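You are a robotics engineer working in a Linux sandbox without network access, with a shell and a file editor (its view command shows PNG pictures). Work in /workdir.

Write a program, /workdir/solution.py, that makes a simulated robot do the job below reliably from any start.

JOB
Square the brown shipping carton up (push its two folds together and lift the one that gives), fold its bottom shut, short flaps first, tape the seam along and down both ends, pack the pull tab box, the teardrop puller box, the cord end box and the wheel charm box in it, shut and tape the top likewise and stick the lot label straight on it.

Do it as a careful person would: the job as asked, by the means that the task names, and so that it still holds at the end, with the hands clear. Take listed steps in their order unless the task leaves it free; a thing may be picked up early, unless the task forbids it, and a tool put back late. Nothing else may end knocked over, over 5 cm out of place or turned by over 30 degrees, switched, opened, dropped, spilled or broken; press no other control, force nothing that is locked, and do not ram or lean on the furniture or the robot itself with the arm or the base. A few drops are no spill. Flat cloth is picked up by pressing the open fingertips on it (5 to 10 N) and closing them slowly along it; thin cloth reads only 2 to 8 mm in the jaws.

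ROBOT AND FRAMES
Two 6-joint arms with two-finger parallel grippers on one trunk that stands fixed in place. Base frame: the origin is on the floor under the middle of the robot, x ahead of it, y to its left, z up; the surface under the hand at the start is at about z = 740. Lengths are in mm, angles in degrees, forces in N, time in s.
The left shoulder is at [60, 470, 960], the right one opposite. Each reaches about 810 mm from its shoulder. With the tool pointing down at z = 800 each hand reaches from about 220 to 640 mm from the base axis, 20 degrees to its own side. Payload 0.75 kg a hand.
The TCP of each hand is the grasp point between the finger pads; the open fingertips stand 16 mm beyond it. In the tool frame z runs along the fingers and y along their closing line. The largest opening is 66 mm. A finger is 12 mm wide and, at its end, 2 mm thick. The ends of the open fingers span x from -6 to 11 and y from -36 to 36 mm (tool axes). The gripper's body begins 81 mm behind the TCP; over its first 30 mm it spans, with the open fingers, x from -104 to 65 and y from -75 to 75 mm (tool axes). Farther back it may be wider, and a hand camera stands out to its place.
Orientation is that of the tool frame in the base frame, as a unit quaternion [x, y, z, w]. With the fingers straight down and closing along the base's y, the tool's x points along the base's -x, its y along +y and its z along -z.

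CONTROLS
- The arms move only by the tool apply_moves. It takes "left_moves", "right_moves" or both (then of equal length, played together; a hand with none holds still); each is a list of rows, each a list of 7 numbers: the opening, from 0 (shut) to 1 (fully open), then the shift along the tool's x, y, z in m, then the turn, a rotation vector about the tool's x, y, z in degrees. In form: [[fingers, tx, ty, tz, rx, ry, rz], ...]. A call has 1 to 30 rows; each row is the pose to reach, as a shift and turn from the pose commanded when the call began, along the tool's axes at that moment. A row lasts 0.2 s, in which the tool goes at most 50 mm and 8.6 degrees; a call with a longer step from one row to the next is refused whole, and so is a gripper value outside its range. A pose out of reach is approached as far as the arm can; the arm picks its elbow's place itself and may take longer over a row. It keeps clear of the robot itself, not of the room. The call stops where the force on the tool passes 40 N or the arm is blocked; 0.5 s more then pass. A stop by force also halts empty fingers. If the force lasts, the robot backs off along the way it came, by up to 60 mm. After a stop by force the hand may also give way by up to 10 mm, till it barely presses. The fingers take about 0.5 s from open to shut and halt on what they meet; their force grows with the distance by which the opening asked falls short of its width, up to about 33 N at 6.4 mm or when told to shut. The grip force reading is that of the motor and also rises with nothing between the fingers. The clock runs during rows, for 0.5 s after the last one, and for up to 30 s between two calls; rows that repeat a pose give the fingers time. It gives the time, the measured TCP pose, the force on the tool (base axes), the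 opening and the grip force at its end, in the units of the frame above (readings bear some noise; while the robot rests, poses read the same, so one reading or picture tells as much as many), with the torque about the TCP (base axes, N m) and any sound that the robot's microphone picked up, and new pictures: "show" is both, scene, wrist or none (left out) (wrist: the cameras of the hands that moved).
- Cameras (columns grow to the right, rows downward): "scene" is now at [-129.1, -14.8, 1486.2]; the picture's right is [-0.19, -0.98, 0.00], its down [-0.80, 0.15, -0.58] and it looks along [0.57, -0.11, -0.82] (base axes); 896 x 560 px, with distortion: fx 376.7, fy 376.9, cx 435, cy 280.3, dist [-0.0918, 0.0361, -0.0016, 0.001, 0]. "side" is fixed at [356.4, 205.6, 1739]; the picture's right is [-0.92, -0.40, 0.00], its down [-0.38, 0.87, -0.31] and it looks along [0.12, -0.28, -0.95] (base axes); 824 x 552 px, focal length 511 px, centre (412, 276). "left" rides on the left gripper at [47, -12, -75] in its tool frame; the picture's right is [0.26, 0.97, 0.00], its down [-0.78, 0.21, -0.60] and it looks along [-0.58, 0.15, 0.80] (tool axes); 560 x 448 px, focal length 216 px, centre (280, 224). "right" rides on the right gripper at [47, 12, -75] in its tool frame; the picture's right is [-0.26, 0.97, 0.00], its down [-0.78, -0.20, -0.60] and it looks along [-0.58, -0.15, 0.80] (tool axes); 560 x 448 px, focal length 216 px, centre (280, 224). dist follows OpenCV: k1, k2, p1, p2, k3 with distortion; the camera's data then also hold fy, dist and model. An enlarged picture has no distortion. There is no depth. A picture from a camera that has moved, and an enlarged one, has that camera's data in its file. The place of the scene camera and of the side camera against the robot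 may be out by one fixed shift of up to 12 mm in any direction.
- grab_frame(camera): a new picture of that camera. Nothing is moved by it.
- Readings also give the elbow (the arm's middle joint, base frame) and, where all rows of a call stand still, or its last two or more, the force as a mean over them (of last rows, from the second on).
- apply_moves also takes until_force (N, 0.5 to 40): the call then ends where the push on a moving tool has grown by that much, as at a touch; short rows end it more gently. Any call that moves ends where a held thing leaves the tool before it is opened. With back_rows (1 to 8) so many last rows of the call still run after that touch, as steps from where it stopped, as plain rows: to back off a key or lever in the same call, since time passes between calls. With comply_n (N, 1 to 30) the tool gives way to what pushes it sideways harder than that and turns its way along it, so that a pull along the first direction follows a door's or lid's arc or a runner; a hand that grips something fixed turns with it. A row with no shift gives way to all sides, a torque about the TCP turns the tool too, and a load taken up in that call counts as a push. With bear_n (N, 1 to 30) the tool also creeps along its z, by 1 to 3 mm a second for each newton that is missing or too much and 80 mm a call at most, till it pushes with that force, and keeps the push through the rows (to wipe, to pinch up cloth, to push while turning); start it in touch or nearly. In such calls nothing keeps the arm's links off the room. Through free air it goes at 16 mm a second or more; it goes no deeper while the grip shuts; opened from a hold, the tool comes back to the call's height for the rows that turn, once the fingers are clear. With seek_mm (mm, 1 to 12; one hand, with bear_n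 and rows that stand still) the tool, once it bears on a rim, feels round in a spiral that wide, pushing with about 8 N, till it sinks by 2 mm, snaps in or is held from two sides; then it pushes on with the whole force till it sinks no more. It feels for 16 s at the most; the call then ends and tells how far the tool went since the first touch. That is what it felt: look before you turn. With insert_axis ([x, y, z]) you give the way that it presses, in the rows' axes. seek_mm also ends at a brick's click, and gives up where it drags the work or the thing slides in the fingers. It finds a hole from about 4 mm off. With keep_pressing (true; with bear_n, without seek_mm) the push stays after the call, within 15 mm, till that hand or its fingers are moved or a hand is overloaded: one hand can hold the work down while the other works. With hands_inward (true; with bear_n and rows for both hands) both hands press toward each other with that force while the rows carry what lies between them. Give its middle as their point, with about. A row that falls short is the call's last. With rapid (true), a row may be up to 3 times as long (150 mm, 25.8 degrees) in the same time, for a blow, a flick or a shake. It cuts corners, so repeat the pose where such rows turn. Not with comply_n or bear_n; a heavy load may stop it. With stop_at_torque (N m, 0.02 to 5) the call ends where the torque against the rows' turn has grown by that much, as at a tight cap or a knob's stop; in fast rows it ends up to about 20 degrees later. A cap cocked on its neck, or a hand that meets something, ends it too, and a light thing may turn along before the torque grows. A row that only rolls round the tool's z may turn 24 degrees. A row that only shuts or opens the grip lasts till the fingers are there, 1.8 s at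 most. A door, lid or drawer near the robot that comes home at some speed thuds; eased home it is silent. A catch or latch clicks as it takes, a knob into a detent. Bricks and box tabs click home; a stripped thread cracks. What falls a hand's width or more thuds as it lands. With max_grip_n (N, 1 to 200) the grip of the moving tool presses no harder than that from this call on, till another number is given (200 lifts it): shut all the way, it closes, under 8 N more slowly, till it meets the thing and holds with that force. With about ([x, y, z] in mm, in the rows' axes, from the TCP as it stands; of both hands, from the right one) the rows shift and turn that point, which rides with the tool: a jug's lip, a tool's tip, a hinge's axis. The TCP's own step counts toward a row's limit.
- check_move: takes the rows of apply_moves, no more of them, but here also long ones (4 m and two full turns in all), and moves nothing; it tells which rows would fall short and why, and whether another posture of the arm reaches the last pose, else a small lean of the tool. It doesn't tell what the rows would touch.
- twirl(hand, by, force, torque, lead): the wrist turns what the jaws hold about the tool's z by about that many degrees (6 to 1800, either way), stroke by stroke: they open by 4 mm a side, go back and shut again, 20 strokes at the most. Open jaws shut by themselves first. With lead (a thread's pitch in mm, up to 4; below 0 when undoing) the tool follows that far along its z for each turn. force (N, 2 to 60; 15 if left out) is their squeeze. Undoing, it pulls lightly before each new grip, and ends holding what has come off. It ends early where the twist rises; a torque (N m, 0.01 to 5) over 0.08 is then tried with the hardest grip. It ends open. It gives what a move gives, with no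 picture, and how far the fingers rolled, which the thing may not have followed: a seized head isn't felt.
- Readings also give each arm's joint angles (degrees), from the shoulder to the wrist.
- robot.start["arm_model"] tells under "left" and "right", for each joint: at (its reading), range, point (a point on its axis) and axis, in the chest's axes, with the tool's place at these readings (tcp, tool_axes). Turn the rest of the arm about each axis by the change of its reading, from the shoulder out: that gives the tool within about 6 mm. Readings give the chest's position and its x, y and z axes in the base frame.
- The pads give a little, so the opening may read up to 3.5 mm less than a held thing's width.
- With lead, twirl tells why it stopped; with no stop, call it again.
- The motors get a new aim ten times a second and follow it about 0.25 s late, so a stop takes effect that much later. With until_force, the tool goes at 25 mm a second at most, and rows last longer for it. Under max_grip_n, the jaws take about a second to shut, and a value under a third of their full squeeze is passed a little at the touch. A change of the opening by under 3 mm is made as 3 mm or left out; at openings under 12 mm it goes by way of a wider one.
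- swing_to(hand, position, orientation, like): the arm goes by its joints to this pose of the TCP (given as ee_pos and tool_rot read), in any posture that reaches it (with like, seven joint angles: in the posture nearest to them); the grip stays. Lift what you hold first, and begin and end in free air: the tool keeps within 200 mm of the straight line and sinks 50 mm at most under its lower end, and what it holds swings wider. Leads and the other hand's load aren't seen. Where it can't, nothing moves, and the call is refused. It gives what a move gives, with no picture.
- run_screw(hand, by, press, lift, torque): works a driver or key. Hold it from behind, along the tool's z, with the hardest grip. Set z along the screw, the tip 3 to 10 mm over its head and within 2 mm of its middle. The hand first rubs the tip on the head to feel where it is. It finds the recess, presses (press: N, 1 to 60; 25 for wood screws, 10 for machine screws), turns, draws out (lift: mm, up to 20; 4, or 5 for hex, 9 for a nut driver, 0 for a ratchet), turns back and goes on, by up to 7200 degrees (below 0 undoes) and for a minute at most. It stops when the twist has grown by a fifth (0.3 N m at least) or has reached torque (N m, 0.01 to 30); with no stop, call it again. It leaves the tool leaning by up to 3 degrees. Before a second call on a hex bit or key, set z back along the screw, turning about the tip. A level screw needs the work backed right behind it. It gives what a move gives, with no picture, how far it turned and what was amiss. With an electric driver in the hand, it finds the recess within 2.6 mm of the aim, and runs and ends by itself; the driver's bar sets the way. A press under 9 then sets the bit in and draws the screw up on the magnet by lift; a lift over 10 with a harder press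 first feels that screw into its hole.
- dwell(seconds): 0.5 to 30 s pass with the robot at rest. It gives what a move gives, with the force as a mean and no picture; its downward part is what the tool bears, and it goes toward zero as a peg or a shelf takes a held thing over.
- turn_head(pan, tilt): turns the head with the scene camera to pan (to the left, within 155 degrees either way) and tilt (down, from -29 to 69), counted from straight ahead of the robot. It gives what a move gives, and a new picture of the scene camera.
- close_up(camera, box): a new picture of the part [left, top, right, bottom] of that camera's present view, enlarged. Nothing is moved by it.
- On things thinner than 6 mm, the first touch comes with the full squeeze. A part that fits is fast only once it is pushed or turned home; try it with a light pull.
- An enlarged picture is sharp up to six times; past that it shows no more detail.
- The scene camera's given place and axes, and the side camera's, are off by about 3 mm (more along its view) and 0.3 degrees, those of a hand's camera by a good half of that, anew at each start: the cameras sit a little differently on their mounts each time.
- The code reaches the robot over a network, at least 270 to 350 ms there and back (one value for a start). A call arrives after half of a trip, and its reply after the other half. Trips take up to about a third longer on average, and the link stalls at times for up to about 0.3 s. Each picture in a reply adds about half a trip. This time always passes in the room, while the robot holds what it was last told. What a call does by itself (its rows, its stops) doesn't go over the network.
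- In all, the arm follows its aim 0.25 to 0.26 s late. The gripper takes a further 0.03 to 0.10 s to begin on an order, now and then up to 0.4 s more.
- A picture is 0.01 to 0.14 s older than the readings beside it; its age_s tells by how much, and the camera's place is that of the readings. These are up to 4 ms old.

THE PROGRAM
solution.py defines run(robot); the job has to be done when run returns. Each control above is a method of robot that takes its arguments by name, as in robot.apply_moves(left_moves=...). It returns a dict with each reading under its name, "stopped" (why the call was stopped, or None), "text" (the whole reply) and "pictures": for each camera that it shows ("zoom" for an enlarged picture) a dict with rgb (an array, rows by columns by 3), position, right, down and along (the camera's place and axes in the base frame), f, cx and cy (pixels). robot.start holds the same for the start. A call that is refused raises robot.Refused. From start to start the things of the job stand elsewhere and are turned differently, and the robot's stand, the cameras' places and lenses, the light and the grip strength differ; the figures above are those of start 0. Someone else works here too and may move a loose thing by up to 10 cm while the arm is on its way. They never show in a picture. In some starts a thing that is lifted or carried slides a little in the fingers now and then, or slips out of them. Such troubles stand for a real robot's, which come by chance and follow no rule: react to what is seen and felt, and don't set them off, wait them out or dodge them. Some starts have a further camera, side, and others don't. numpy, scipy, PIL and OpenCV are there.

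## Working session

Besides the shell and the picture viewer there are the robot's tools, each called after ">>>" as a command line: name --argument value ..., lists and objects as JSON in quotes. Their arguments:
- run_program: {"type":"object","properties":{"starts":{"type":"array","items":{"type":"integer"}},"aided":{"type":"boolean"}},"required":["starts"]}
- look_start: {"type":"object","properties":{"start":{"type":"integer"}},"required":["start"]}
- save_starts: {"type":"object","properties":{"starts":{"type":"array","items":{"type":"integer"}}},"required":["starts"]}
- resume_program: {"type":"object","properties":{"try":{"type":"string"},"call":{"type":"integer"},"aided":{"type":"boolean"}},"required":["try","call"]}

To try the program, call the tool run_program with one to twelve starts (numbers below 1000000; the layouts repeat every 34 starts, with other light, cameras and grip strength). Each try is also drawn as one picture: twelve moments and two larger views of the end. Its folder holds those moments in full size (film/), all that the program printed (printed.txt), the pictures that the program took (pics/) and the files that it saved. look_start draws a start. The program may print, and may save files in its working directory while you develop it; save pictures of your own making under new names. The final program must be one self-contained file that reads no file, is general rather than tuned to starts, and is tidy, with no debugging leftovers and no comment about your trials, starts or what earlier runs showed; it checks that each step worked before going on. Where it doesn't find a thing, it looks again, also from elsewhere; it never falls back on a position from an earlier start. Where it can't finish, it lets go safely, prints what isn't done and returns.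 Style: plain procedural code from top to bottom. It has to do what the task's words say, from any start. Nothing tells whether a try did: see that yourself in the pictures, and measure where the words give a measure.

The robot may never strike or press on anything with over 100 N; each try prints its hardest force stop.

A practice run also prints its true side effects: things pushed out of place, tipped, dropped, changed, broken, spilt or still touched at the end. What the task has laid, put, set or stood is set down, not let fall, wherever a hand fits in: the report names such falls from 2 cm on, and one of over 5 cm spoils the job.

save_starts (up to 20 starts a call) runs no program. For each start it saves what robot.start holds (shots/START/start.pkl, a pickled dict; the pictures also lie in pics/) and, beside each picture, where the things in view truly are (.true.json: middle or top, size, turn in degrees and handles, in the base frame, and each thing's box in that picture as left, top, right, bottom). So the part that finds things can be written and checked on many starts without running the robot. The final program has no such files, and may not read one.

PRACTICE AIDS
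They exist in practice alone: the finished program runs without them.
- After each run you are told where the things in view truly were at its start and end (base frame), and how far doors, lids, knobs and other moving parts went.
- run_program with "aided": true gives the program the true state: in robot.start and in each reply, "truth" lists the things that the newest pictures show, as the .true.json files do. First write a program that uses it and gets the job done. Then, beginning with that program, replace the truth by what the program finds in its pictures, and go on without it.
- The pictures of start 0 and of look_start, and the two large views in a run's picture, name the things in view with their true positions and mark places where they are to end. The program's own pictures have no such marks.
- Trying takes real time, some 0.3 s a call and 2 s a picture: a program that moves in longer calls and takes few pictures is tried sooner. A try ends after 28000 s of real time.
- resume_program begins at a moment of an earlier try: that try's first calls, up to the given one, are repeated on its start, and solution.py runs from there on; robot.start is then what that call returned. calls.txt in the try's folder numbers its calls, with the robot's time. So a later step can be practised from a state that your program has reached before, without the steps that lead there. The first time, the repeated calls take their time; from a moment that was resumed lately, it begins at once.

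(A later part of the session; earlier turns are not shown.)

```bash
cd /workdir && cat dev/vision.py dev/find.py
```

```text
# ---------------------------------------------------------------- pictures

eyes = {}


def mount_eye(camera, picture):
    """Notes a camera's lens and its place: on its hand, or in the base frame for the scene camera."""
    p, R = arm[camera]['read'] if camera in arm else (np.zeros(3), np.eye(3))
    eyes[camera] = dict(camera=camera, position=R.T @ (vec(picture['position']) - p), f=picture['f'],
                        axes=R.T @ np.column_stack([picture[k] for k in ('right', 'down', 'along')]),
                        centre=vec(picture['cx'], picture['cy']), size=vec(picture['rgb'].shape[1::-1]))


def project(view, points):
    local = (vec(points) - view['position']) @ view['axes']
    return local[:, :2] / np.maximum(local[:, 2:], 20) * view['f'] + view['centre']


def cast(view, pixels, z):
    """Where the lines of sight through these pixels meet the level z."""
    rays = np.column_stack([(pixels - view['centre']) / view['f'], np.ones(len(pixels))]) @ view['axes'].T
    return view['position'] + rays * ((z - view['position'][2]) / np.minimum(rays[:, 2], -.01))[:, None]


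def look(camera, points, margin=25):
    """An enlarged picture round these points (margin in mm), with its hues and the camera's true pose."""
    view = dict(eyes[camera])
    if camera in arm:
        p, R = arm[camera]['at'], arm[camera]['facing']
        view.update(position=p + R @ view['position'], axes=R @ view['axes'])
    pixels = project(view, points)
    margin *= view['f'] / np.linalg.norm(np.mean(points, 0) - view['position'])
    box = np.r_[np.clip(pixels.min(0) - margin, 0, view['size'] - 40), np.clip(pixels.max(0) + margin, 40, view['size'])]
    return develop(view, bot.close_up(camera=camera, box=[int(v) for v in box])['pictures']['zoom'])


def develop(view, picture):
    rgb = cv2.GaussianBlur(picture['rgb'].astype(np.float32), (0, 0), 1) + 4
    r, g, b = np.moveaxis(rgb, 2, 0)
    view.update(f=picture['f'], centre=vec(picture['cx'], picture['cy']), red=np.log(r / g), warm=np.log(g / b),
                light=rgb.mean(2), brown=r - b, white=np.log(b))
    view['rgb'] = picture['rgb']  # dbg
    return view


def hue(view, name):
    """The pixels that show card (taped or not), or one of the plain colours."""
    red, warm, light = view['red'], view['warm'], view['light']
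    return {'card': (red > .04) & (red < .6) & (warm > .2) & (red < warm + .05) & (light > 35),
            'orange': (red > .2) & (warm > .62) & (red < warm - .2),
            'yellow': (red > -.08) & (red < .27) & (warm > .72),
            'green': (red < -.4) & (warm > .2),
            'red': (red > .55) & (warm < .5),
            'grey': (np.abs(red + .07) < .1) & (np.abs(warm - .07) < .13) & (light > 60)}[name]


def morph(mask, how, size):
    return cv2.morphologyEx(mask.astype(np.uint8), how, cv2.getStructuringElement(cv2.MORPH_ELLIPSE, (int(size) | 1,) * 2)) > 0


def block(xs, ys, zs):
    return vec([(x, y, z) for x in xs for y in ys for z in zs])


def disc(x, y, radius, zs):
    return vec([(x + radius * cosd(a), y + radius * sind(a), z) for a in range(0, 360, 15) for z in zs])


def at(pose, points):
    """Points shifted and turned by a pose (x, y, yaw)."""
    return vec(points) @ rz(pose[2]).T + [pose[0], pose[1], 0]


def placed(pose, parts):
    return [at(pose, part) for part in parts]


def cover(view, parts):
    """The pixels that these convex parts would cover."""
    mask = np.zeros(view['light'].shape, np.uint8)
    for part in parts:
        cv2.fillConvexPoly(mask, cv2.convexHull(np.clip(project(view, part), -5000, 5000).astype(np.int32)), 1)
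    return mask > 0


def outlines(mask, least=150):
    """The outlines of a mask's patches, largest first."""
    tidy = morph(morph(mask, cv2.MORPH_OPEN, 3), cv2.MORPH_CLOSE, 5)
    found = cv2.findContours(tidy.astype(np.uint8), cv2.RETR_EXTERNAL, cv2.CHAIN_APPROX_NONE)[0]
    return [c[:, 0] for c in sorted(found, key=cv2.contourArea, reverse=True) if cv2.contourArea(c) > least]


def patches(view, mask, z):
    """The mask's patches as rectangles on the level z: (x, y, yaw of the long side, length, width)."""
    found = []
    for line in outlines(mask):
        centre, sides, yaw = cv2.minAreaRect(cast(view, line + .5, z)[:, :2].astype(np.float32))
        found.append(vec(*centre, yaw + 90 * (sides[0] < sides[1]), max(sides), min(sides)))
    return found


def rim(view, mask, parts):
    """Edge pixels of the mask's patches that lie mostly on these parts, without those next to the dark robot."""
    expected = cover(view, parts)
    found = [np.zeros((0, 2), int)]
    if (mask & expected).sum() > 200:
        hidden = morph(~mask & (view['light'] < .62 * np.median(view['light'][mask & expected])), cv2.MORPH_OPEN, 13)
        hidden = morph(hidden, cv2.MORPH_DILATE, 11)
        hidden[:3], hidden[-3:], hidden[:, :3], hidden[:, -3:] = True, True, True, True
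        for line in outlines(mask):
            patch = cv2.fillPoly(np.zeros(mask.shape, np.uint8), [line], 1) > 0
            if (patch & expected).sum() > .35 * min(patch.sum(), expected.sum()):
                found.append(line[~hidden[line[:, 1], line[:, 0]]])
    return np.vstack(found)[::4] + .5


def gaps(view, edge, parts):
    """How far (about in mm) each edge pixel lies outside the silhouette of these convex parts."""
    each = []
    for part in parts:
        pixels = project(view, part)
        hull = pixels[cv2.convexHull(pixels.astype(np.float32), returnPoints=False)[:, 0]]
        normal = (np.roll(hull, -1, 0) - hull)[:, ::-1] * [1, -1]
        normal /= np.linalg.norm(normal, axis=1, keepdims=True) + 1e-9
        each.append((edge @ normal.T - (hull * normal).sum(1)).max(1))
    return (np.min(each, 0) + .5) * np.linalg.norm(parts[0][0] - view['position']) / view['f']


def fit(misses, guess, spread, scales=(20, 12, 12, 8, 6, 4, 3, 2, 2, 1.5, 1, 1, 1, 1)):
    """Least squares that heeds outliers less and less, and stays within about spread of the guess."""
    x, spread = vec(guess), vec(spread)
    for scale in scales:
        r = misses(x)
        J = np.column_stack([(misses(x + d) - r) * 1000 for d in np.eye(len(x)) / 1000])
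        weight = .12 / (scale ** 2 + r ** 2)
        x = x - np.linalg.solve(J.T @ (J * weight[:, None]) + np.diag(spread ** -2), J.T @ (weight * r) + (x - guess) / spread ** 2)
    return x


def overhead(view, image, pose, z, radius, scale):
    """The image as seen from above on the level z: a square round the pose, with its columns along the pose's x."""
    lens = vec([view['f'], 0, view['centre'][0] - .5], [0, view['f'], view['centre'][1] - .5], [0, 0, 1])
    plane = np.column_stack([scale * rz(pose[2])[:, :2], at(pose, [-radius, -radius, z]) - view['position']])
    return cv2.warpPerspective(image.astype(np.float32), lens @ view['axes'].T @ plane, (int(2 * radius / scale) + 1,) * 2,
                               flags=cv2.INTER_LINEAR | cv2.WARP_INVERSE_MAP, borderMode=cv2.BORDER_REPLICATE)


def bright_rectangle(view, image, size, z, near, reach, scale, yaws):
    """The pose within reach at which a level rectangle is brighter than its surroundings on all four sides, and how clearly."""
    soft = cv2.GaussianBlur(image.astype(np.float32), (0, 0), max(scale, 1) * view['f'] / np.linalg.norm(vec(*near[:2], z) - view['position']))
    a, b = np.round(vec(size) / 2 / scale).astype(int)
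    rim_width = max(a, b) + 2
    radius = reach + rim_width * scale
    best = None, -1
    for yaw in yaws:
        dy, dx = np.gradient(overhead(view, soft, (*near[:2], yaw), z, radius, scale), scale)
        steep = np.hypot(dx, dy) + .02 / scale
        ends, sides = cv2.blur(dx / steep, (1, 2 * b - 3)), cv2.blur(dy / steep, (2 * a - 3, 1))
        edges = vec([np.roll(ends, a, 1), -np.roll(ends, -a, 1), np.roll(sides, b, 0), -np.roll(sides, -b, 0)])
        score = (edges.min(0) + edges.mean(0) / 2)[rim_width:-rim_width, rim_width:-rim_width] / 1.5
        j, i = np.unravel_index(score.argmax(), score.shape)
        if score[j, i] > best[1]:
            best = vec(*at((*near[:2], yaw), [i * scale - reach, j * scale - reach, 0])[:2], yaw), score[j, i]
    return best


# ---------------------------------------------------------------- finding things

BOXES = {'pull tab box': 'yellow', 'teardrop puller box': 'green', 'cord end box': None, 'wheel charm box': 'red'}
BOX_HEIGHT, LABEL_LEVEL = 34, 815
RESTS = {'left': vec(240, 520, 1040), 'right': vec(240, -520, 1040)}

# The flat carton: x across its folds, y to the left; its upper layer bulges a little.
FLAT_CARTON = [np.column_stack([part[:, :2], np.interp(part[:, 1], [-260, -40, 110], [751.2, 752, 744.2])]) for part in (
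    block((-45.5, 45.5), (-260.7, -40, 110.5), [0]), block((-117.2, 117.2), (-257.3, -40, 106), [0]),
    block((-120.7, 120.7), (-257.3, -43), [0]))] + [block((-120.7, 120.7), (-107, 106), [743.6])]

# The red parts of the tape gun, x from its handle to its roller.
GUN_HUB, GUN_HANDLE = disc(37.5, 9, 36.5, [793]), block((-150, -22), (-28.3, -8.6), (754, 781))

seen = {}


def square(near, reach):
    return block((near[0] - reach, near[0] + reach), (near[1] - reach, near[1] + reach), (TABLE, TABLE + 60))


def upper_side(yaw):
    return (yaw + 90) % 180 - 90


def card(view, parts):
    """The pixels of bare card, without the table's tint beside it."""
    mask = hue(view, 'card') & (view['warm'] < .62)
    inside = mask & cover(view, parts)
    return mask & (view['brown'] > .55 * np.median(view['brown'][inside])) if inside.any() else mask


def outline_pose(view, mask, parts_at, guess, spread):
    """The pose that puts the silhouette of parts_at(pose) on the mask's edge, and the share of the edge that agrees."""
    edge = rim(view, mask, parts_at(guess))
    if len(edge) < 30:
        return guess, 0
    pose = fit(lambda x: gaps(view, edge, parts_at(x)), guess, spread)
    return pose, np.mean(np.abs(gaps(view, edge, parts_at(pose))) < 2.5)


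def shifted(pose, x, y):
    return vec(*at(pose, [x, y, 0])[:2], pose[2])


def spot_flat_carton(view, near, reach):
    solid = morph(morph(hue(view, 'card') & (view['warm'] < .62), cv2.MORPH_CLOSE, 5), cv2.MORPH_OPEN, view['f'] / 25)
    guesses = [shifted((x, y, upper_side(yaw + 90)), 0, 75) for x, y, yaw, length, width in patches(view, solid, TABLE + 8)
               if 320 < length < 470 and 200 < width < 330]
    for guess in guesses + [near] * (len(near) == 3):
        mask = card(view, placed(guess, FLAT_CARTON))
        pose, share = outline_pose(view, mask, lambda x: placed(x, FLAT_CARTON), guess, [50, 50, 20])
        if share > .5:
            return pose


def spot_gun(view, near, reach):
    red = hue(view, 'red')
    found = patches(view, red, TABLE + 45)
    guesses = [shifted((*hub[:2], np.degrees(np.arctan2(*(hub - handle)[1::-1])) - 12), -38, -9)
               for hub in found if 55 < hub[4] <= hub[3] < 100
               for handle in found if 90 < handle[3] < 190 and handle[4] < 65 and 100 < np.linalg.norm(handle[:2] - hub[:2]) < 165]
    for guess in guesses + [near] * (len(near) == 3):
        pose, share = outline_pose(view, red, lambda x: placed(x, [GUN_HUB, GUN_HANDLE]), guess, [30, 30, 15])
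        if share > .5:
            return pose


def spot_rectangle(view, size, z, near, reach, yaws):
    pose, clear = bright_rectangle(view, view['white'], size, z, near, reach, 2, yaws)
    if clear > .4:
        pose, clear = bright_rectangle(view, view['white'], size, z, pose, 5, .5, pose[2] + np.arange(-4, 4.1, .5))
        return pose if clear > .4 else None


def spot_label(view, near, reach):
    return spot_rectangle(view, (114, 76), LABEL_LEVEL, near, reach, range(-60, 61, 4))


def spot_box(view, near, reach, colour):
    """A coloured box is told by its colour and placed by its label; the white one by its whole top."""
    if colour is None:
        return spot_rectangle(view, (90, 52), TABLE + BOX_HEIGHT, near, reach, range(0, 180, 4))
    for patch in patches(view, hue(view, colour), TABLE + 22):
        if 70 < patch[3] < 140 and 40 < patch[4] < 110:
            pose = spot_rectangle(view, (77, 39), TABLE + BOX_HEIGHT, patch, 24, range(0, 180, 4))
            if pose is not None:
                return pose


# For each thing: how to spot it, its radius, and the middle and reach of the part of the table where it belongs.
THINGS = {'flat carton': (spot_flat_carton, 290, (450, -150), 200), 'tape gun': (spot_gun, 190, (480, -500), 200),
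          'label': (spot_label, 80, (600, 120), 240),
          **{name: (partial(spot_box, colour=colour), 65, (420, 200), 300) for name, colour in BOXES.items()}}


def rest(*hands):
    hands = [h for h in hands if np.linalg.norm(aim(h) - RESTS[h]) > 30]
    if hands:
        move(**{h: [to(vec(*aim(h)[:2], max(aim(h)[2], 1000)))] for h in hands})
        move(**{h: via(h, RESTS[h], DOWN) for h in hands})


def gaze(h, p, target, roll=0):
    """Way points that take a hand to p with its camera on the target."""
    return via(h, p, axes(target - p, np.cross(UP, p - arm[h]['shoulder'])) @ rz(roll) @ ry(22)) + [to()]


def glance(name, camera, near):
    """The pose of a thing in a close view of the place near, or None."""
    spot, radius = THINGS[name][:2]
    return None if near is None else spot(look(camera, square(near, radius), 10), near, 16)


def find(name, hand=None):
    """The pose (x, y, yaw) of a thing on the table: where it was, elsewhere, with the arms out of the way, or from a hand."""
    spot, radius, home, reach = THINGS[name]
    free = [h for h in HANDS if not arm[h]['holds'] and not arm[h]['push'].any()]

    def wide(camera):
        return glance(name, camera, spot(look(camera, square(home, reach + radius / 2), 0), home, reach))

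    for camera in ([hand] if hand else []) + ['scene']:
        pose = glance(name, camera, seen.get(name))
        if pose is not None and moved(seen[name], pose) < 15:
            break
    else:
        note('search', name, pose)
        rest(*free)
        pose = wide('scene')
    for h in sorted(free, key=lambda h: abs(RESTS[h][1] - home[1])):
        if pose is None:
            go(h, gaze(h, (RESTS[h] + vec(*home, 1060)) / 2, vec(*home, TABLE)))
            pose = wide(h)
            rest(h)
    if pose is None:
        raise Trouble(f'the {name} was not found')
    seen[name] = pose
    return pose


def moved(was, now):
    """About how far, in mm, a thing has moved between two poses."""
    return np.hypot(np.linalg.norm(now[:2] - was[:2]), upper_side(now[2] - was[2]))


def hover(name, h, place_over, g=1):
    """Takes a hand to place_over(pose of a thing), until the thing is seen to stay there. Gives its pose."""
    pose = find(name)
    for _ in range(4):
        p, R = place_over(pose)
        go(h, to(vec(*aim(h)[:2], max(aim(h)[2], p[2] + 40))))
        go(h, via(h, p + 40 * UP, R, g) + [to(p), to()])
        was, pose = pose, find(name, h)
        if moved(was, pose) < 12 and np.linalg.norm(aim(h) - p) < 1:
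            return pose
    raise Trouble(f'the {name} does not stay in its place')


def see_carton(parts_at, guess, spread):
    """The opened carton's pose (and shape) near a guess, from its silhouette."""
    view = look('scene', np.vstack(parts_at(guess)), 120)
    mask = hue(view, 'card')
    pose, share = outline_pose(view, mask, parts_at, guess, spread)
    lines = outlines(mask & cover(view, [square(guess, 160) + [0, 0, dz] for dz in (0, 100)]))
    if share < .7 and lines:
        middles = [cast(view, line.mean(0, keepdims=True), 830)[0, :2] for line in (lines[0], outlines(cover(view, parts_at(guess)))[0])]
        other = outline_pose(view, mask, parts_at, np.r_[guess[:2] + middles[0] - middles[1], guess[2:]], spread)
        pose, share = max((pose, share), other, key=lambda found: found[1])
    noteview('carton', view, mask, parts_at(pose), pose, share)
    if share < .35:
        raise Trouble('the carton does not look as it should')
    return pose


def table_edges():
    """The x of the table's front edge and the y of its left edge."""
    view = look('scene', block((170, 750), (-400, 620), [TABLE]), 0)
    top = overhead(view, np.log(view['light']), (450, 150, 0), TABLE, 450, 3)
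    ahead = np.percentile(top[:210, :140], 85, axis=0)
    front = 3 * np.flatnonzero((ahead < np.median(ahead[-30:]) - .4) | (np.arange(140) < 73))[-1] + 3
    bare = overhead(view, (view['warm'] < .3) & (view['light'] > 55), (450, 150, 0), TABLE, 450, 3)
    return front, 310 + 3 * np.r_[bare[204:274, front // 3 + 20:front // 3 + 110].mean(1) < .4, True].argmax()


# ---------------------------------------------------------------- calibration

# Places and rolls from which each hand's camera views the flat carton.
VIEWS = {'left': [(280, 70, 990, 20), (380, 30, 940, 30), (440, 30, 940, 50), (460, 80, 930, -40), (340, 170, 910, -50),
                  (410, 100, 990, -130), (450, 30, 1020, -160)],
         'right': [(280, -480, 950, -40), (440, -340, 1010, -110), (330, -300, 990, -110), (370, -260, 970, -30),
                   (400, -340, 920, 60), (410, -280, 930, 90), (380, -360, 980, 140)]}

# Unknowns: the carton's pose; each camera's shift and turn on its mount; each arm's joint offsets and shift.
UNKNOWNS = {'scene': slice(3, 9), 'left': slice(9, 24), 'right': slice(24, 39)}
SPREADS = np.r_[[50] * 3, [7] * 3, [.3] * 3, ([1.7] * 3 + [.17] * 3 + [3] * 6 + [6] * 3) * 2]


def sighting(camera, pose):
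    """The flat carton's edge in a new picture, and the arm's readings with it."""
    parts = placed(pose, FLAT_CARTON)
    view = look(camera, at(pose, block((-122, 122), (-260, 110), [TABLE + 6])), 50)
    shot = dict(camera=camera, f=view['f'], centre=view['centre'], edge=rim(view, card(view, parts), parts))
    if camera in arm:
        shot.update(read=arm[camera]['read'], q=vec(latest[camera + '_joint angles'])[JOINTS])
    return shot


def sighting_gaps(shots, x):
    parts, each = placed(x[:3], FLAT_CARTON), []
    for shot in shots:
        camera, error = shot['camera'], x[UNKNOWNS[shot['camera']]]
        p, R = np.zeros(3), np.eye(3)
        if camera in arm:
            (p0, R0, _, _), (p1, R1, _, _) = forward(camera, shot['q']), forward(camera, shot['q'] + error[6:12])
            p, R = shot['read'][0] + p1 - p0 + error[12:], R1 @ R0.T @ shot['read'][1]
        view = dict(shot, position=p + R @ (eyes[camera]['position'] + error[:3]), axes=R @ rot(error[3:6]) @ eyes[camera]['axes'])
        each.append(gaps(view, shot['edge'], parts))
    return each


def calibrate():
    """Brings both arms and all cameras into one frame by viewing the flat carton from many sides."""
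    for _ in range(3):
        pose = find('flat carton')
        shots = [sighting('scene', pose)]
        for places in zip(*VIEWS.values()):
            move(*[gaze(h, vec(place[:3]), at(pose, [0, -75, TABLE]), place[3]) for h, place in zip(HANDS, places)])
            shots += [sighting(h, pose) for h in HANDS]
        rest(*HANDS)
        if moved(pose, find('flat carton')) > 2:
            continue
        shots = [shot for shot in shots if len(shot['edge']) > 30]
        x = fit(lambda x: np.concatenate(sighting_gaps(shots, x)), np.r_[pose, np.zeros(36)], SPREADS,
                (20, 12, 12, 8, 6, 4, 3, 2, 2, 1.5) + (1,) * 10)
        good = [shot['camera'] for shot, gap in zip(shots, sighting_gaps(shots, x)) if np.median(np.abs(gap)) < 1.5]
        note('calibrated', x, [np.median(np.abs(gap)) for gap in sighting_gaps(shots, x)])
        if 'scene' in good and all(good.count(h) >= 5 for h in HANDS):
            break
    else:
        raise Trouble('the arms and cameras could not be calibrated')
    for camera, eye in eyes.items():
        error = x[UNKNOWNS[camera]]
        eye.update(position=eye['position'] + error[:3], axes=rot(error[3:6]) @ eye['axes'])
        if camera in arm:
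            arm[camera].update(offset=error[6:12], shift=error[12:])
    take_readings(dict(latest))
    for h in HANDS:
        restart(h)
    seen['flat carton'] = x[:3]
```

```bash
cd /workdir && cat dev/prep.py
```

```text
# ---------------------------------------------------------------- making room

PLATE_FRONT, PLATE_TOP = 185, 846
HAND_BODY = np.vstack([block((-22, 30), (-75, 75), (-108, -81)), block([65], (-24, 24), (-95, -73)), block([-104], (-22, 22), (-140, -100))])
LIP_PLACES, HOOK_X = (0, 25, 50), -35


def outline(pose, xs, ys):
    """A rectangle on the table, by its corners in order."""
    return at(pose, [(xs[0], ys[0], 0), (xs[1], ys[0], 0), (xs[1], ys[1], 0), (xs[0], ys[1], 0)])[:, :2]


def apart(a, b):
    """The gap between two such rectangles; below zero they overlap."""
    gaps_found = []
    for one, other in ((a, b), (b, a)):
        normal = (np.roll(one, -1, 0) - one)[:, ::-1] * [1, -1]
        normal /= np.linalg.norm(normal, axis=1, keepdims=True)
        gaps_found.append(((other @ normal.T).min(0) - (one * normal).sum(1)).max())
    return max(gaps_found)


def feeder_outline():
    return outline(seen['label'], (-58, 88), (-61, 61))


def gun_outlines():
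    return [outline(seen['tape gun'], *sides) for sides in (((-16, 92), (-30, 48)), ((-1, 77), (-45, 63)), ((-154, 0), (-31, -6)),
                                                           ((-35, 155), (-64, 25)))]


def hook(pose, angle, out=0):
    """Place and orientation for the right finger that holds the right fold up while the walls stand at that angle."""
    fold = vec(HOOK_X, -110 - 150 * cosd(angle) - 4 * sind(angle), 744 + 150 * sind(angle) - 4 * cosd(angle))
    under, slope = np.interp(angle, [2, 25], [4, 14]), max(angle, 54)
    return (at(pose, fold + under * vec(0, cosd(slope), -sind(slope)) - out * vec(0, sind(slope), cosd(slope))),
            rz(pose[2]) @ rx(np.interp(angle, [60, 150], [30, 50])) @ DOWN)


def lip_hold(pose, x, y, z):
    """Place and orientation for the shut left fingers, leaning back so that the upper layer can rise past them."""
    return at(pose, [x, y, z]), rz(pose[2]) @ ry(-45) @ rx(-10) @ rz(-90) @ DOWN


def far_things():
    """Points of whatever stands behind the flat carton, told by its sharp edges."""
    x, y = seen['label'][:2]
    view = look('scene', block((x, x + 200), (y - 550, y), [TABLE]), 0)
    dy, dx = np.gradient(overhead(view, cv2.GaussianBlur(np.log(view['light']), (0, 0), 1.5), (x + 230, y - 320, 0), TABLE, 220, 2), 2)
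    points = np.argwhere(np.hypot(dx, dy)[:, :90] > .025)[::5, ::-1] * 2.0 + [x + 10, y - 540]
    known = [outline(seen['flat carton'], (-140, 145), (-280, 130)), outline(seen['tape gun'], (-160, 240), (-140, 80))]
    return vec([(x + 200, y)] + [p for p in points if all(cv2.pointPolygonTest(k.astype(np.float32), tuple(p), False) < 0 for k in known)])


def room_round(pose, ys, things, behind):
    """The gap between the carton, reaching that far to its right and left, and the other things."""
    beyond = (behind - pose[:2]) @ rz(pose[2])[:2, :2]
    return min(np.maximum(beyond[:, 0] - 122, beyond[:, 1] - ys[1] - 30).min(),
               *[apart(outline(pose, (-122, 122), ys), thing) for thing in things])


def lip_room(pose, y):
    return min(hand_room('left', *lip_hold(pose, -129, y, 746)), hand_room('left', *lip_hold(pose, -112, y, 744)))


def squaring_room(pose, front, things, behind):
    """The least room, in mm, that the arms, the table and the other things leave for squaring the carton at a pose."""
    return min(max(lip_room(pose, y) - y / 5 for y in LIP_PLACES), room_round(pose, (-262, 198), things, behind),
               555 - np.linalg.norm(at(pose, [HOOK_X, -170, 1000]) - arm['right']['shoulder']),
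               at(pose, [(-125, -265, 0), (HOOK_X - 30, -373, 0)])[:, 0].min() - PLATE_FRONT,
               at(pose, [(-140, 50, 0), (-125, 0, 0), (HOOK_X - 10, -275, 0)])[:, 0].min() - front,
               *[apart(outline(pose, (HOOK_X - 30, HOOK_X + 30), (-330, -260)), thing) for thing in things])


def squaring_pose(front, things, behind):
    """A pose with room for squaring, near to where the flat carton lies."""
    def merit(pose):
        return min(squaring_room(pose, front, things, behind), 15) - np.linalg.norm((pose - seen['flat carton']) * [1, 1, 3]) / 30

    best = max([seen['flat carton'], *block(range(400, 540, 20), range(-280, 0, 20), range(-36, 10, 9))], key=merit)
    for step in (10, 5):
        best = max(best + block(*[(-step, 0, step)] * 3) * [1, 1, .45], key=merit)
    return best


def drag_flat_carton(goal, things, behind):
    """Slides the flat carton to the goal under the right fingertips, round whatever is in the way."""
    def press(pose, z, push=0):
        return to(at(pose, [0, -120, z]), rz(pose[2]) @ DOWN, 1, -push * UP)

    def path(detour):
        middle = (pose + goal) / 2 + detour * [1, 1, (goal - pose)[2] / 100]
        return [between(a, b, f) for a, b in ((pose, middle), (middle, goal)) for f in (1 / 3, 2 / 3, 1)]

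    arm['right']['contact'] = TIP
    for _ in range(4):
        pose = find('flat carton')
        if moved(pose, goal) < 6:
            return
        way = path(max(block(*[range(-60, 61, 30)] * 3), key=lambda detour: sum(
            min(room_round(p, (-260, 110), things, behind), 6) for p in path(detour)) - np.linalg.norm(detour) / 20))
        go('right', via('right', *press(pose, 860)[:3]))
        if moved(pose, find('flat carton')) > 6:
            continue
        go('right', press(pose, 765), step=25)
        go('right', [press(pose, 749), press(pose, 749, 5), to()], step=5)
        go('right', [press(p, 749, 5) for p in way] + [to(), to()], step=8, turn=2.5)
        go('right', [press(goal, 753), press(goal, 765), press(goal, 900)], step=25)
        seen['flat carton'] = goal
        flat_report('dragged', goal)
    if moved(find('flat carton'), goal) > 15:
        raise Trouble('the flat carton could not be slid to a free place')


# ---------------------------------------------------------------- boxes

def box_outline(pose):
    return outline(pose, (-45, 45), (-26, 26))


def box_grip(pose, floor, lean, low, tilt=0):
    """Place and orientation of fingertips that hold a box that low, leaning along it, with the box rocked on an edge by tilt."""
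    edge = 26 * np.sign(tilt)
    return (at(pose, vec(0, -edge, floor) + rx(tilt) @ [15 - (lean - 20) * .8, edge, low]),
            rz(pose[2]) @ rx(tilt) @ ry(-lean) @ DOWN)


def hand_room(h, p, R):
    """The room, in mm, that a fingertip pose leaves to the robot's base plate and to the end of the arm's easy reach."""
    body = (HAND_BODY - TIP) @ R.T + p
    return min(np.maximum(body[:, 0] - PLATE_FRONT, body[:, 2] - PLATE_TOP).min(),
               570 - np.linalg.norm(p - 216 * R[:, 2] - arm[h]['shoulder']))


def strain(h, p, R):
    """How awkward a pose of the fingertips is for the arm; under 100 it is easy."""
    cramped = 8 * max(0, 10 - hand_room(h, p, R))
    if cramped > 300:
        return 1000
    p = p - R @ TIP
    q, miss = inverse(h, p, R, posture(h, p, R))
    return (cramped + 50 * miss + abs(q[5]) / 2 + abs(q[3]) / 4 + 5 * max(0, 30 - q[4])
            + 10 * max(0, abs(q[3]) - 150, abs(q[5]) - 150))


def finger_room(name, pose):
    """The gap that the open fingers round a box leave to the other boxes and the feeder."""
    others = [box_outline(seen[other]) for other in BOXES if other != name and other in seen]
    return min([apart(outline(pose, (-12, 28), (-39, 39)), other) for other in others]
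               + [apart(outline(pose, (-25, 20), (-52, 52)), feeder_outline())])


def easiest_grip(name, pose, leans=(20,), tilts=(0,)):
    """How awkward the best grip on a box is, and that grip: the box's pose (maybe turned by half), lean and tilt."""
    grips = [(strain('left', *box_grip(way, TABLE + 10, lean, 10, tilt)) + 12 * max(0, 6 - finger_room(name, way))
              + lean - 20 + 2.5 * abs(tilt), way, lean, tilt) for way in (pose, pose + [0, 0, 180]) for lean in leans for tilt in tilts]
    return min(grips, key=lambda grip: grip[0])


def take_box(name, low, height, leans=(20,), tilts=(0,)):
    """Picks a box up by its long sides and lifts it by that height."""
    a = arm['left']
    a['contact'] = TIP
    grip = []

    def place_over(pose):
        grip[:] = easiest_grip(name, pose, leans, tilts)[1:]
        p, R = box_grip(grip[0], TABLE + 70 - low, grip[1], low, grip[2])
        return p - 15 * R[:, 2], R

    pose = hover(name, 'left', place_over)
    was, lean, tilt = grip
    box_report('hover', name, was, pose)
    pose = vec(*pose[:2], was[2] + upper_side(pose[2] - was[2]))
    p, R = box_grip(pose, TABLE, lean, low, tilt)
    p, out = p + .45 * tilt * rz(pose[2])[:, 1], rz(pose[2]) @ rx(tilt) @ UP
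    go('left', to(p + (46 - low) * out, R))
    settle('left')
    go('left', [to(p)] + SHUT_JAWS + [to(), to()], step=10, max_grip_n=14)
    if not 46 < a['width'] < 56 + abs(tilt) / 4:
        raise Trouble(f'the {name} was not gripped')
    a['holds'] = name
    go('left', [to(p + 15 * UP), to(p + height * UP)], step=20)
    box_report('lifted', name)


def put_box(pose, floor, clear, lean, low, tilt=0):
    """Sets the held box down there, from that height; tilted, it lands on one edge and rocks flat."""
    p, R = box_grip(pose, floor, lean, low, tilt)
    above, out = vec(p[0], p[1], clear), rz(pose[2]) @ rx(tilt) @ UP
    go('left', via('left', above, R))
    settle('left')
    box_report('above', arm['left']['holds'])
    go('left', [to(p + 18 * UP)], step=15)
    go('left', [to(p + UP), to()], step=5)
    arm['left']['holds'] = None
    go('left', [to(p + 2 * UP, g=.92), to(), to(), to(p + 25 * out), to(above + 9 * (out - UP))], step=20)
    go('left', to(g=1), max_grip_n=200)


def parking_room(pose, zones):
    return min(apart(box_outline(pose), zone) for zone in zones)


def park_box(name, zones, edges):
    """Takes a box out of the zones that the work needs, to a free place on the left."""
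    pose, tilts = find(name), (0, -10, 10, -20, 20)
    if parking_room(pose, zones) > 0 and easiest_grip(name, pose)[0] < 170:
        return
    lean = easiest_grip(name, pose, (20, 35), tilts)[2]
    others = [box_outline(seen[other]) for other in BOXES if other != name] + [feeder_outline()]
    for place in sorted(block(range(290, 620, 6), range(200, 480, 10), [90]), key=lambda place: place[0] + abs(place[1] - 290) / 3):
        corners = box_outline(place)
        if (corners[:, 0].min() > edges[0] + 5 and corners[:, 1].max() < edges[1] - 5 and parking_room(place, zones) > 5
                and parking_room(place, others) > 24 and easiest_grip(name, place, [lean])[0] < 150):
            break
    else:
        raise Trouble(f'there is no place for the {name}')
    passing = min(apart(outline(between(pose, place, f), (-50, 50), (-50, 50)), feeder_outline()) for f in (0, .2, .4, .6, .8))
    height = 46 if passing > 15 else 92
    take_box(name, 10, height, [lean], tilts)
    put_box(easiest_grip(name, place, [lean])[1], TABLE, TABLE + 12 + height, lean, 10)
    seen[name] = place
    box_report('parked', name, place)
    go('left', to(vec(*aim('left')[:2], 860)))
    if parking_room(find(name, 'left'), zones) < -5:
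        raise Trouble(f'the {name} is still in the way')


def park_boxes(goal, edges):
    """Parks the boxes on the left, clear of the work and of the carton as it is squared at the goal."""
    zones = [outline((0, 0, 0), (0, x), (-400, y)) for x, y in ((900, 150), (470, 228))] + [outline(goal, (-130, 130), (0, 200))]
    waiting = list(BOXES)
    while waiting:
        name = max(waiting, key=lambda name: min(finger_room(name, seen[name]), 8) + seen[name][1] / 100)
        attempt(park_box, name, zones, edges)
        waiting.remove(name)
    rest('left')


# ---------------------------------------------------------------- squaring

def tube(shape):
    """The opened carton on its side: shape is its pose and the angle of its end walls."""
    base = block((-120, 120), np.array([-1, 1]) * (111 + 3 * sind(shape[3])), [741])
    return [at(shape, np.vstack([base, base + [0, -150 * cosd(shape[3]), 4 + 152 * sind(shape[3])]]))]


def follow_flat_carton(pose):
    pose = glance('flat carton', 'scene', pose)
    if pose is None:
        raise Trouble('the flat carton is not where it was')
    seen['flat carton'] = pose
    return pose


def hold_lip(pose, y):
    """Presses the left fingers on the narrow lip by which the carton's lower layer stands out."""
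    go('left', to(*lip_hold(pose, -129, y + 15, 762)), step=20)
    go('left', to(*lip_hold(pose, -129, y + 15, 750)), step=5)
    if not feel({'left': -UP}, hold=2):
        raise Trouble('the table was not felt')
    table, lift, ahead = point('left')[2], 6.5, rz(pose[2])[:, 0]
    for _ in range(3):
        go('left', [to(*lip_hold(pose, -129, y + 15, table + lift + 7), push=[0, 0, 0]), to(), to(*lip_hold(pose, -128, y, table + lift)), to()], step=5)
        settle('left')
        go('left', [to(*lip_hold(pose, -116, y, table + lift)), to(*lip_hold(pose, -113, y, table + lift - 3))], step=3)
        note('lip in', y, point('left')[2] - table)
        feel({'left': unit(.35 * ahead - UP)}, hold=5)
        height = point('left')[2] - table
        note('lip', table, lift, height)
        if 1.5 < height < 6:
            return go('left', to(push=2 * ahead - 10 * UP))
        lift += -2 if height > 6 else 1
        go('left', to(aim('left') + 12 * UP - 8 * ahead, push=[0, 0, 0]))
        pose = follow_flat_carton(pose)
    raise Trouble('the lip of the carton was not felt')


def square_carton(goal, things, behind):
    """Holds the left fold's side down, pushes the right fold toward it and lifts that until the carton stays square."""
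    drag_flat_carton(goal, things, behind)
    arm['left']['contact'], arm['right']['contact'] = vec(6, 2, 16), vec(2.5, -33, 16)
    pose = seen['flat carton']
    y = max(LIP_PLACES, key=lambda y: min(lip_room(pose, y), 3) - y / 100)
    move(via('left', *lip_hold(pose, -125, y + 40, 850), 0), via('right', at(pose, [HOOK_X, -275, 850]), hook(pose, 2)[1], 1))
    if moved(pose, follow_flat_carton(pose)) > 6:
        raise Trouble('the flat carton was moved')
    hold_lip(pose, y)
    pose = follow_flat_carton(pose)
    go('right', [to(at(pose, [HOOK_X, -272, 765]))], step=20)
    go('right', [to(at(pose, [HOOK_X, -272, 750]))], step=5)
    feel({'right': -UP}, hold=2)
    low, (ahead, across, _) = (point('right')[2] - TABLE) * UP, rz(pose[2]).T

    def sweep(angles, push):
        go('right', [to(hook(pose, angle)[0] + low, hook(pose, angle)[1], push=push * across) for angle in angles], step=10)

    go('right', to(hook(pose, 2, -1)[0] + low, push=1.5 * across), step=3)
    sweep(range(5, 41, 5), 1)
    flat_report('40')
    shape, angle = see_carton(tube, np.r_[pose, 40], [10, 10, 5, 15]), 40
    if abs(shape[3] - 40) > 10:
        sweep(range(35, 4, -5), 0)
        raise Trouble('the carton did not open')
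    for time in range(5):
        pose = shape[:3]
        sweep(np.linspace(angle, 139, 16), 1)
        flat_report('top')
        sweep(np.linspace(139, 72, 12), 0)
        flat_report('rest')
        shape, angle = see_carton(tube, np.r_[pose, 86], [10, 10, 5, 15]), 72
        if time and shape[3] > 84:
            break
    else:
        raise Trouble('the carton does not stay square')
    move([to(push=[0, 0, 0]), to(aim('left') - 10 * ahead + 12 * UP), to(lip_hold(pose, -150, y + 60, 900)[0])],
         [to(), to(aim('right') - 25 * across + 25 * UP), to(aim('right') - 60 * across + 100 * UP)])
    rest('left')
    seen['tube'] = shape


def stand_carton_up(goal):
    """Pinches the upper flap of the carton's bottom and stands the carton on its head at the goal."""
    def pinch(Q, middle, bend=0, back=0):
        R = ry(bend) @ axes([cosd(30), sind(30), 0], -UP)
        return middle + Q @ ([-46, 0, 76.5] + ry(bend) @ [-62, 0, 0] - back * R[:, 2]), Q @ R

    a = arm['right']
    a['contact'] = PAD
    shape = seen['tube'] = see_carton(tube, seen['tube'], [40, 40, 20, 5])
    lying, middle = rz(shape[2]), at(shape, [0, -75 * cosd(shape[3]), 818])
    p, R = pinch(lying, middle, 15, 45)
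    go('right', via('right', p + 60 * UP, R, .8) + [to(p - 4 * UP)])
    if moved(shape, see_carton(tube, shape, [30, 30, 15, 5])) > 8:
        raise Trouble('the carton was moved')
    go('right', [to(pinch(lying, middle, 15)[0] - 8 * UP), to(g=.4), to(*pinch(lying, middle, 15), 0), to(), to(), to()], step=15)
    if a['width'] < .8:
        raise Trouble("the carton's flap was not gripped")
    a['holds'] = 'carton'
    go('right', to(*pinch(lying, middle + 25 * UP, 5)), step=10)
    upright, halfway = rz(goal[2]) @ ry(90), vec(goal[0], middle[1], 862)
    turn = rotvec(upright @ lying.T)
    go('right', [to(*pinch(rot(turn * f) @ lying, between(middle, halfway, f) + (10 + 40 * sind(162 * f)) * UP)) for f in (.25, .5, .75, 1)]
       + [to(*pinch(upright, vec(*goal[:2], 880)))], step=25, turn=5)
    go('right', [to(*pinch(upright, vec(*goal[:2], 859))), to()], step=6)
    a['holds'] = None
    go('right', [to(g=.6), to(), to(), to(aim('right') - 55 * a['R'][:, 2])], step=15)
    stand_at(goal)
    rest('right')
    locate(BOTTOM + FLAP)
```

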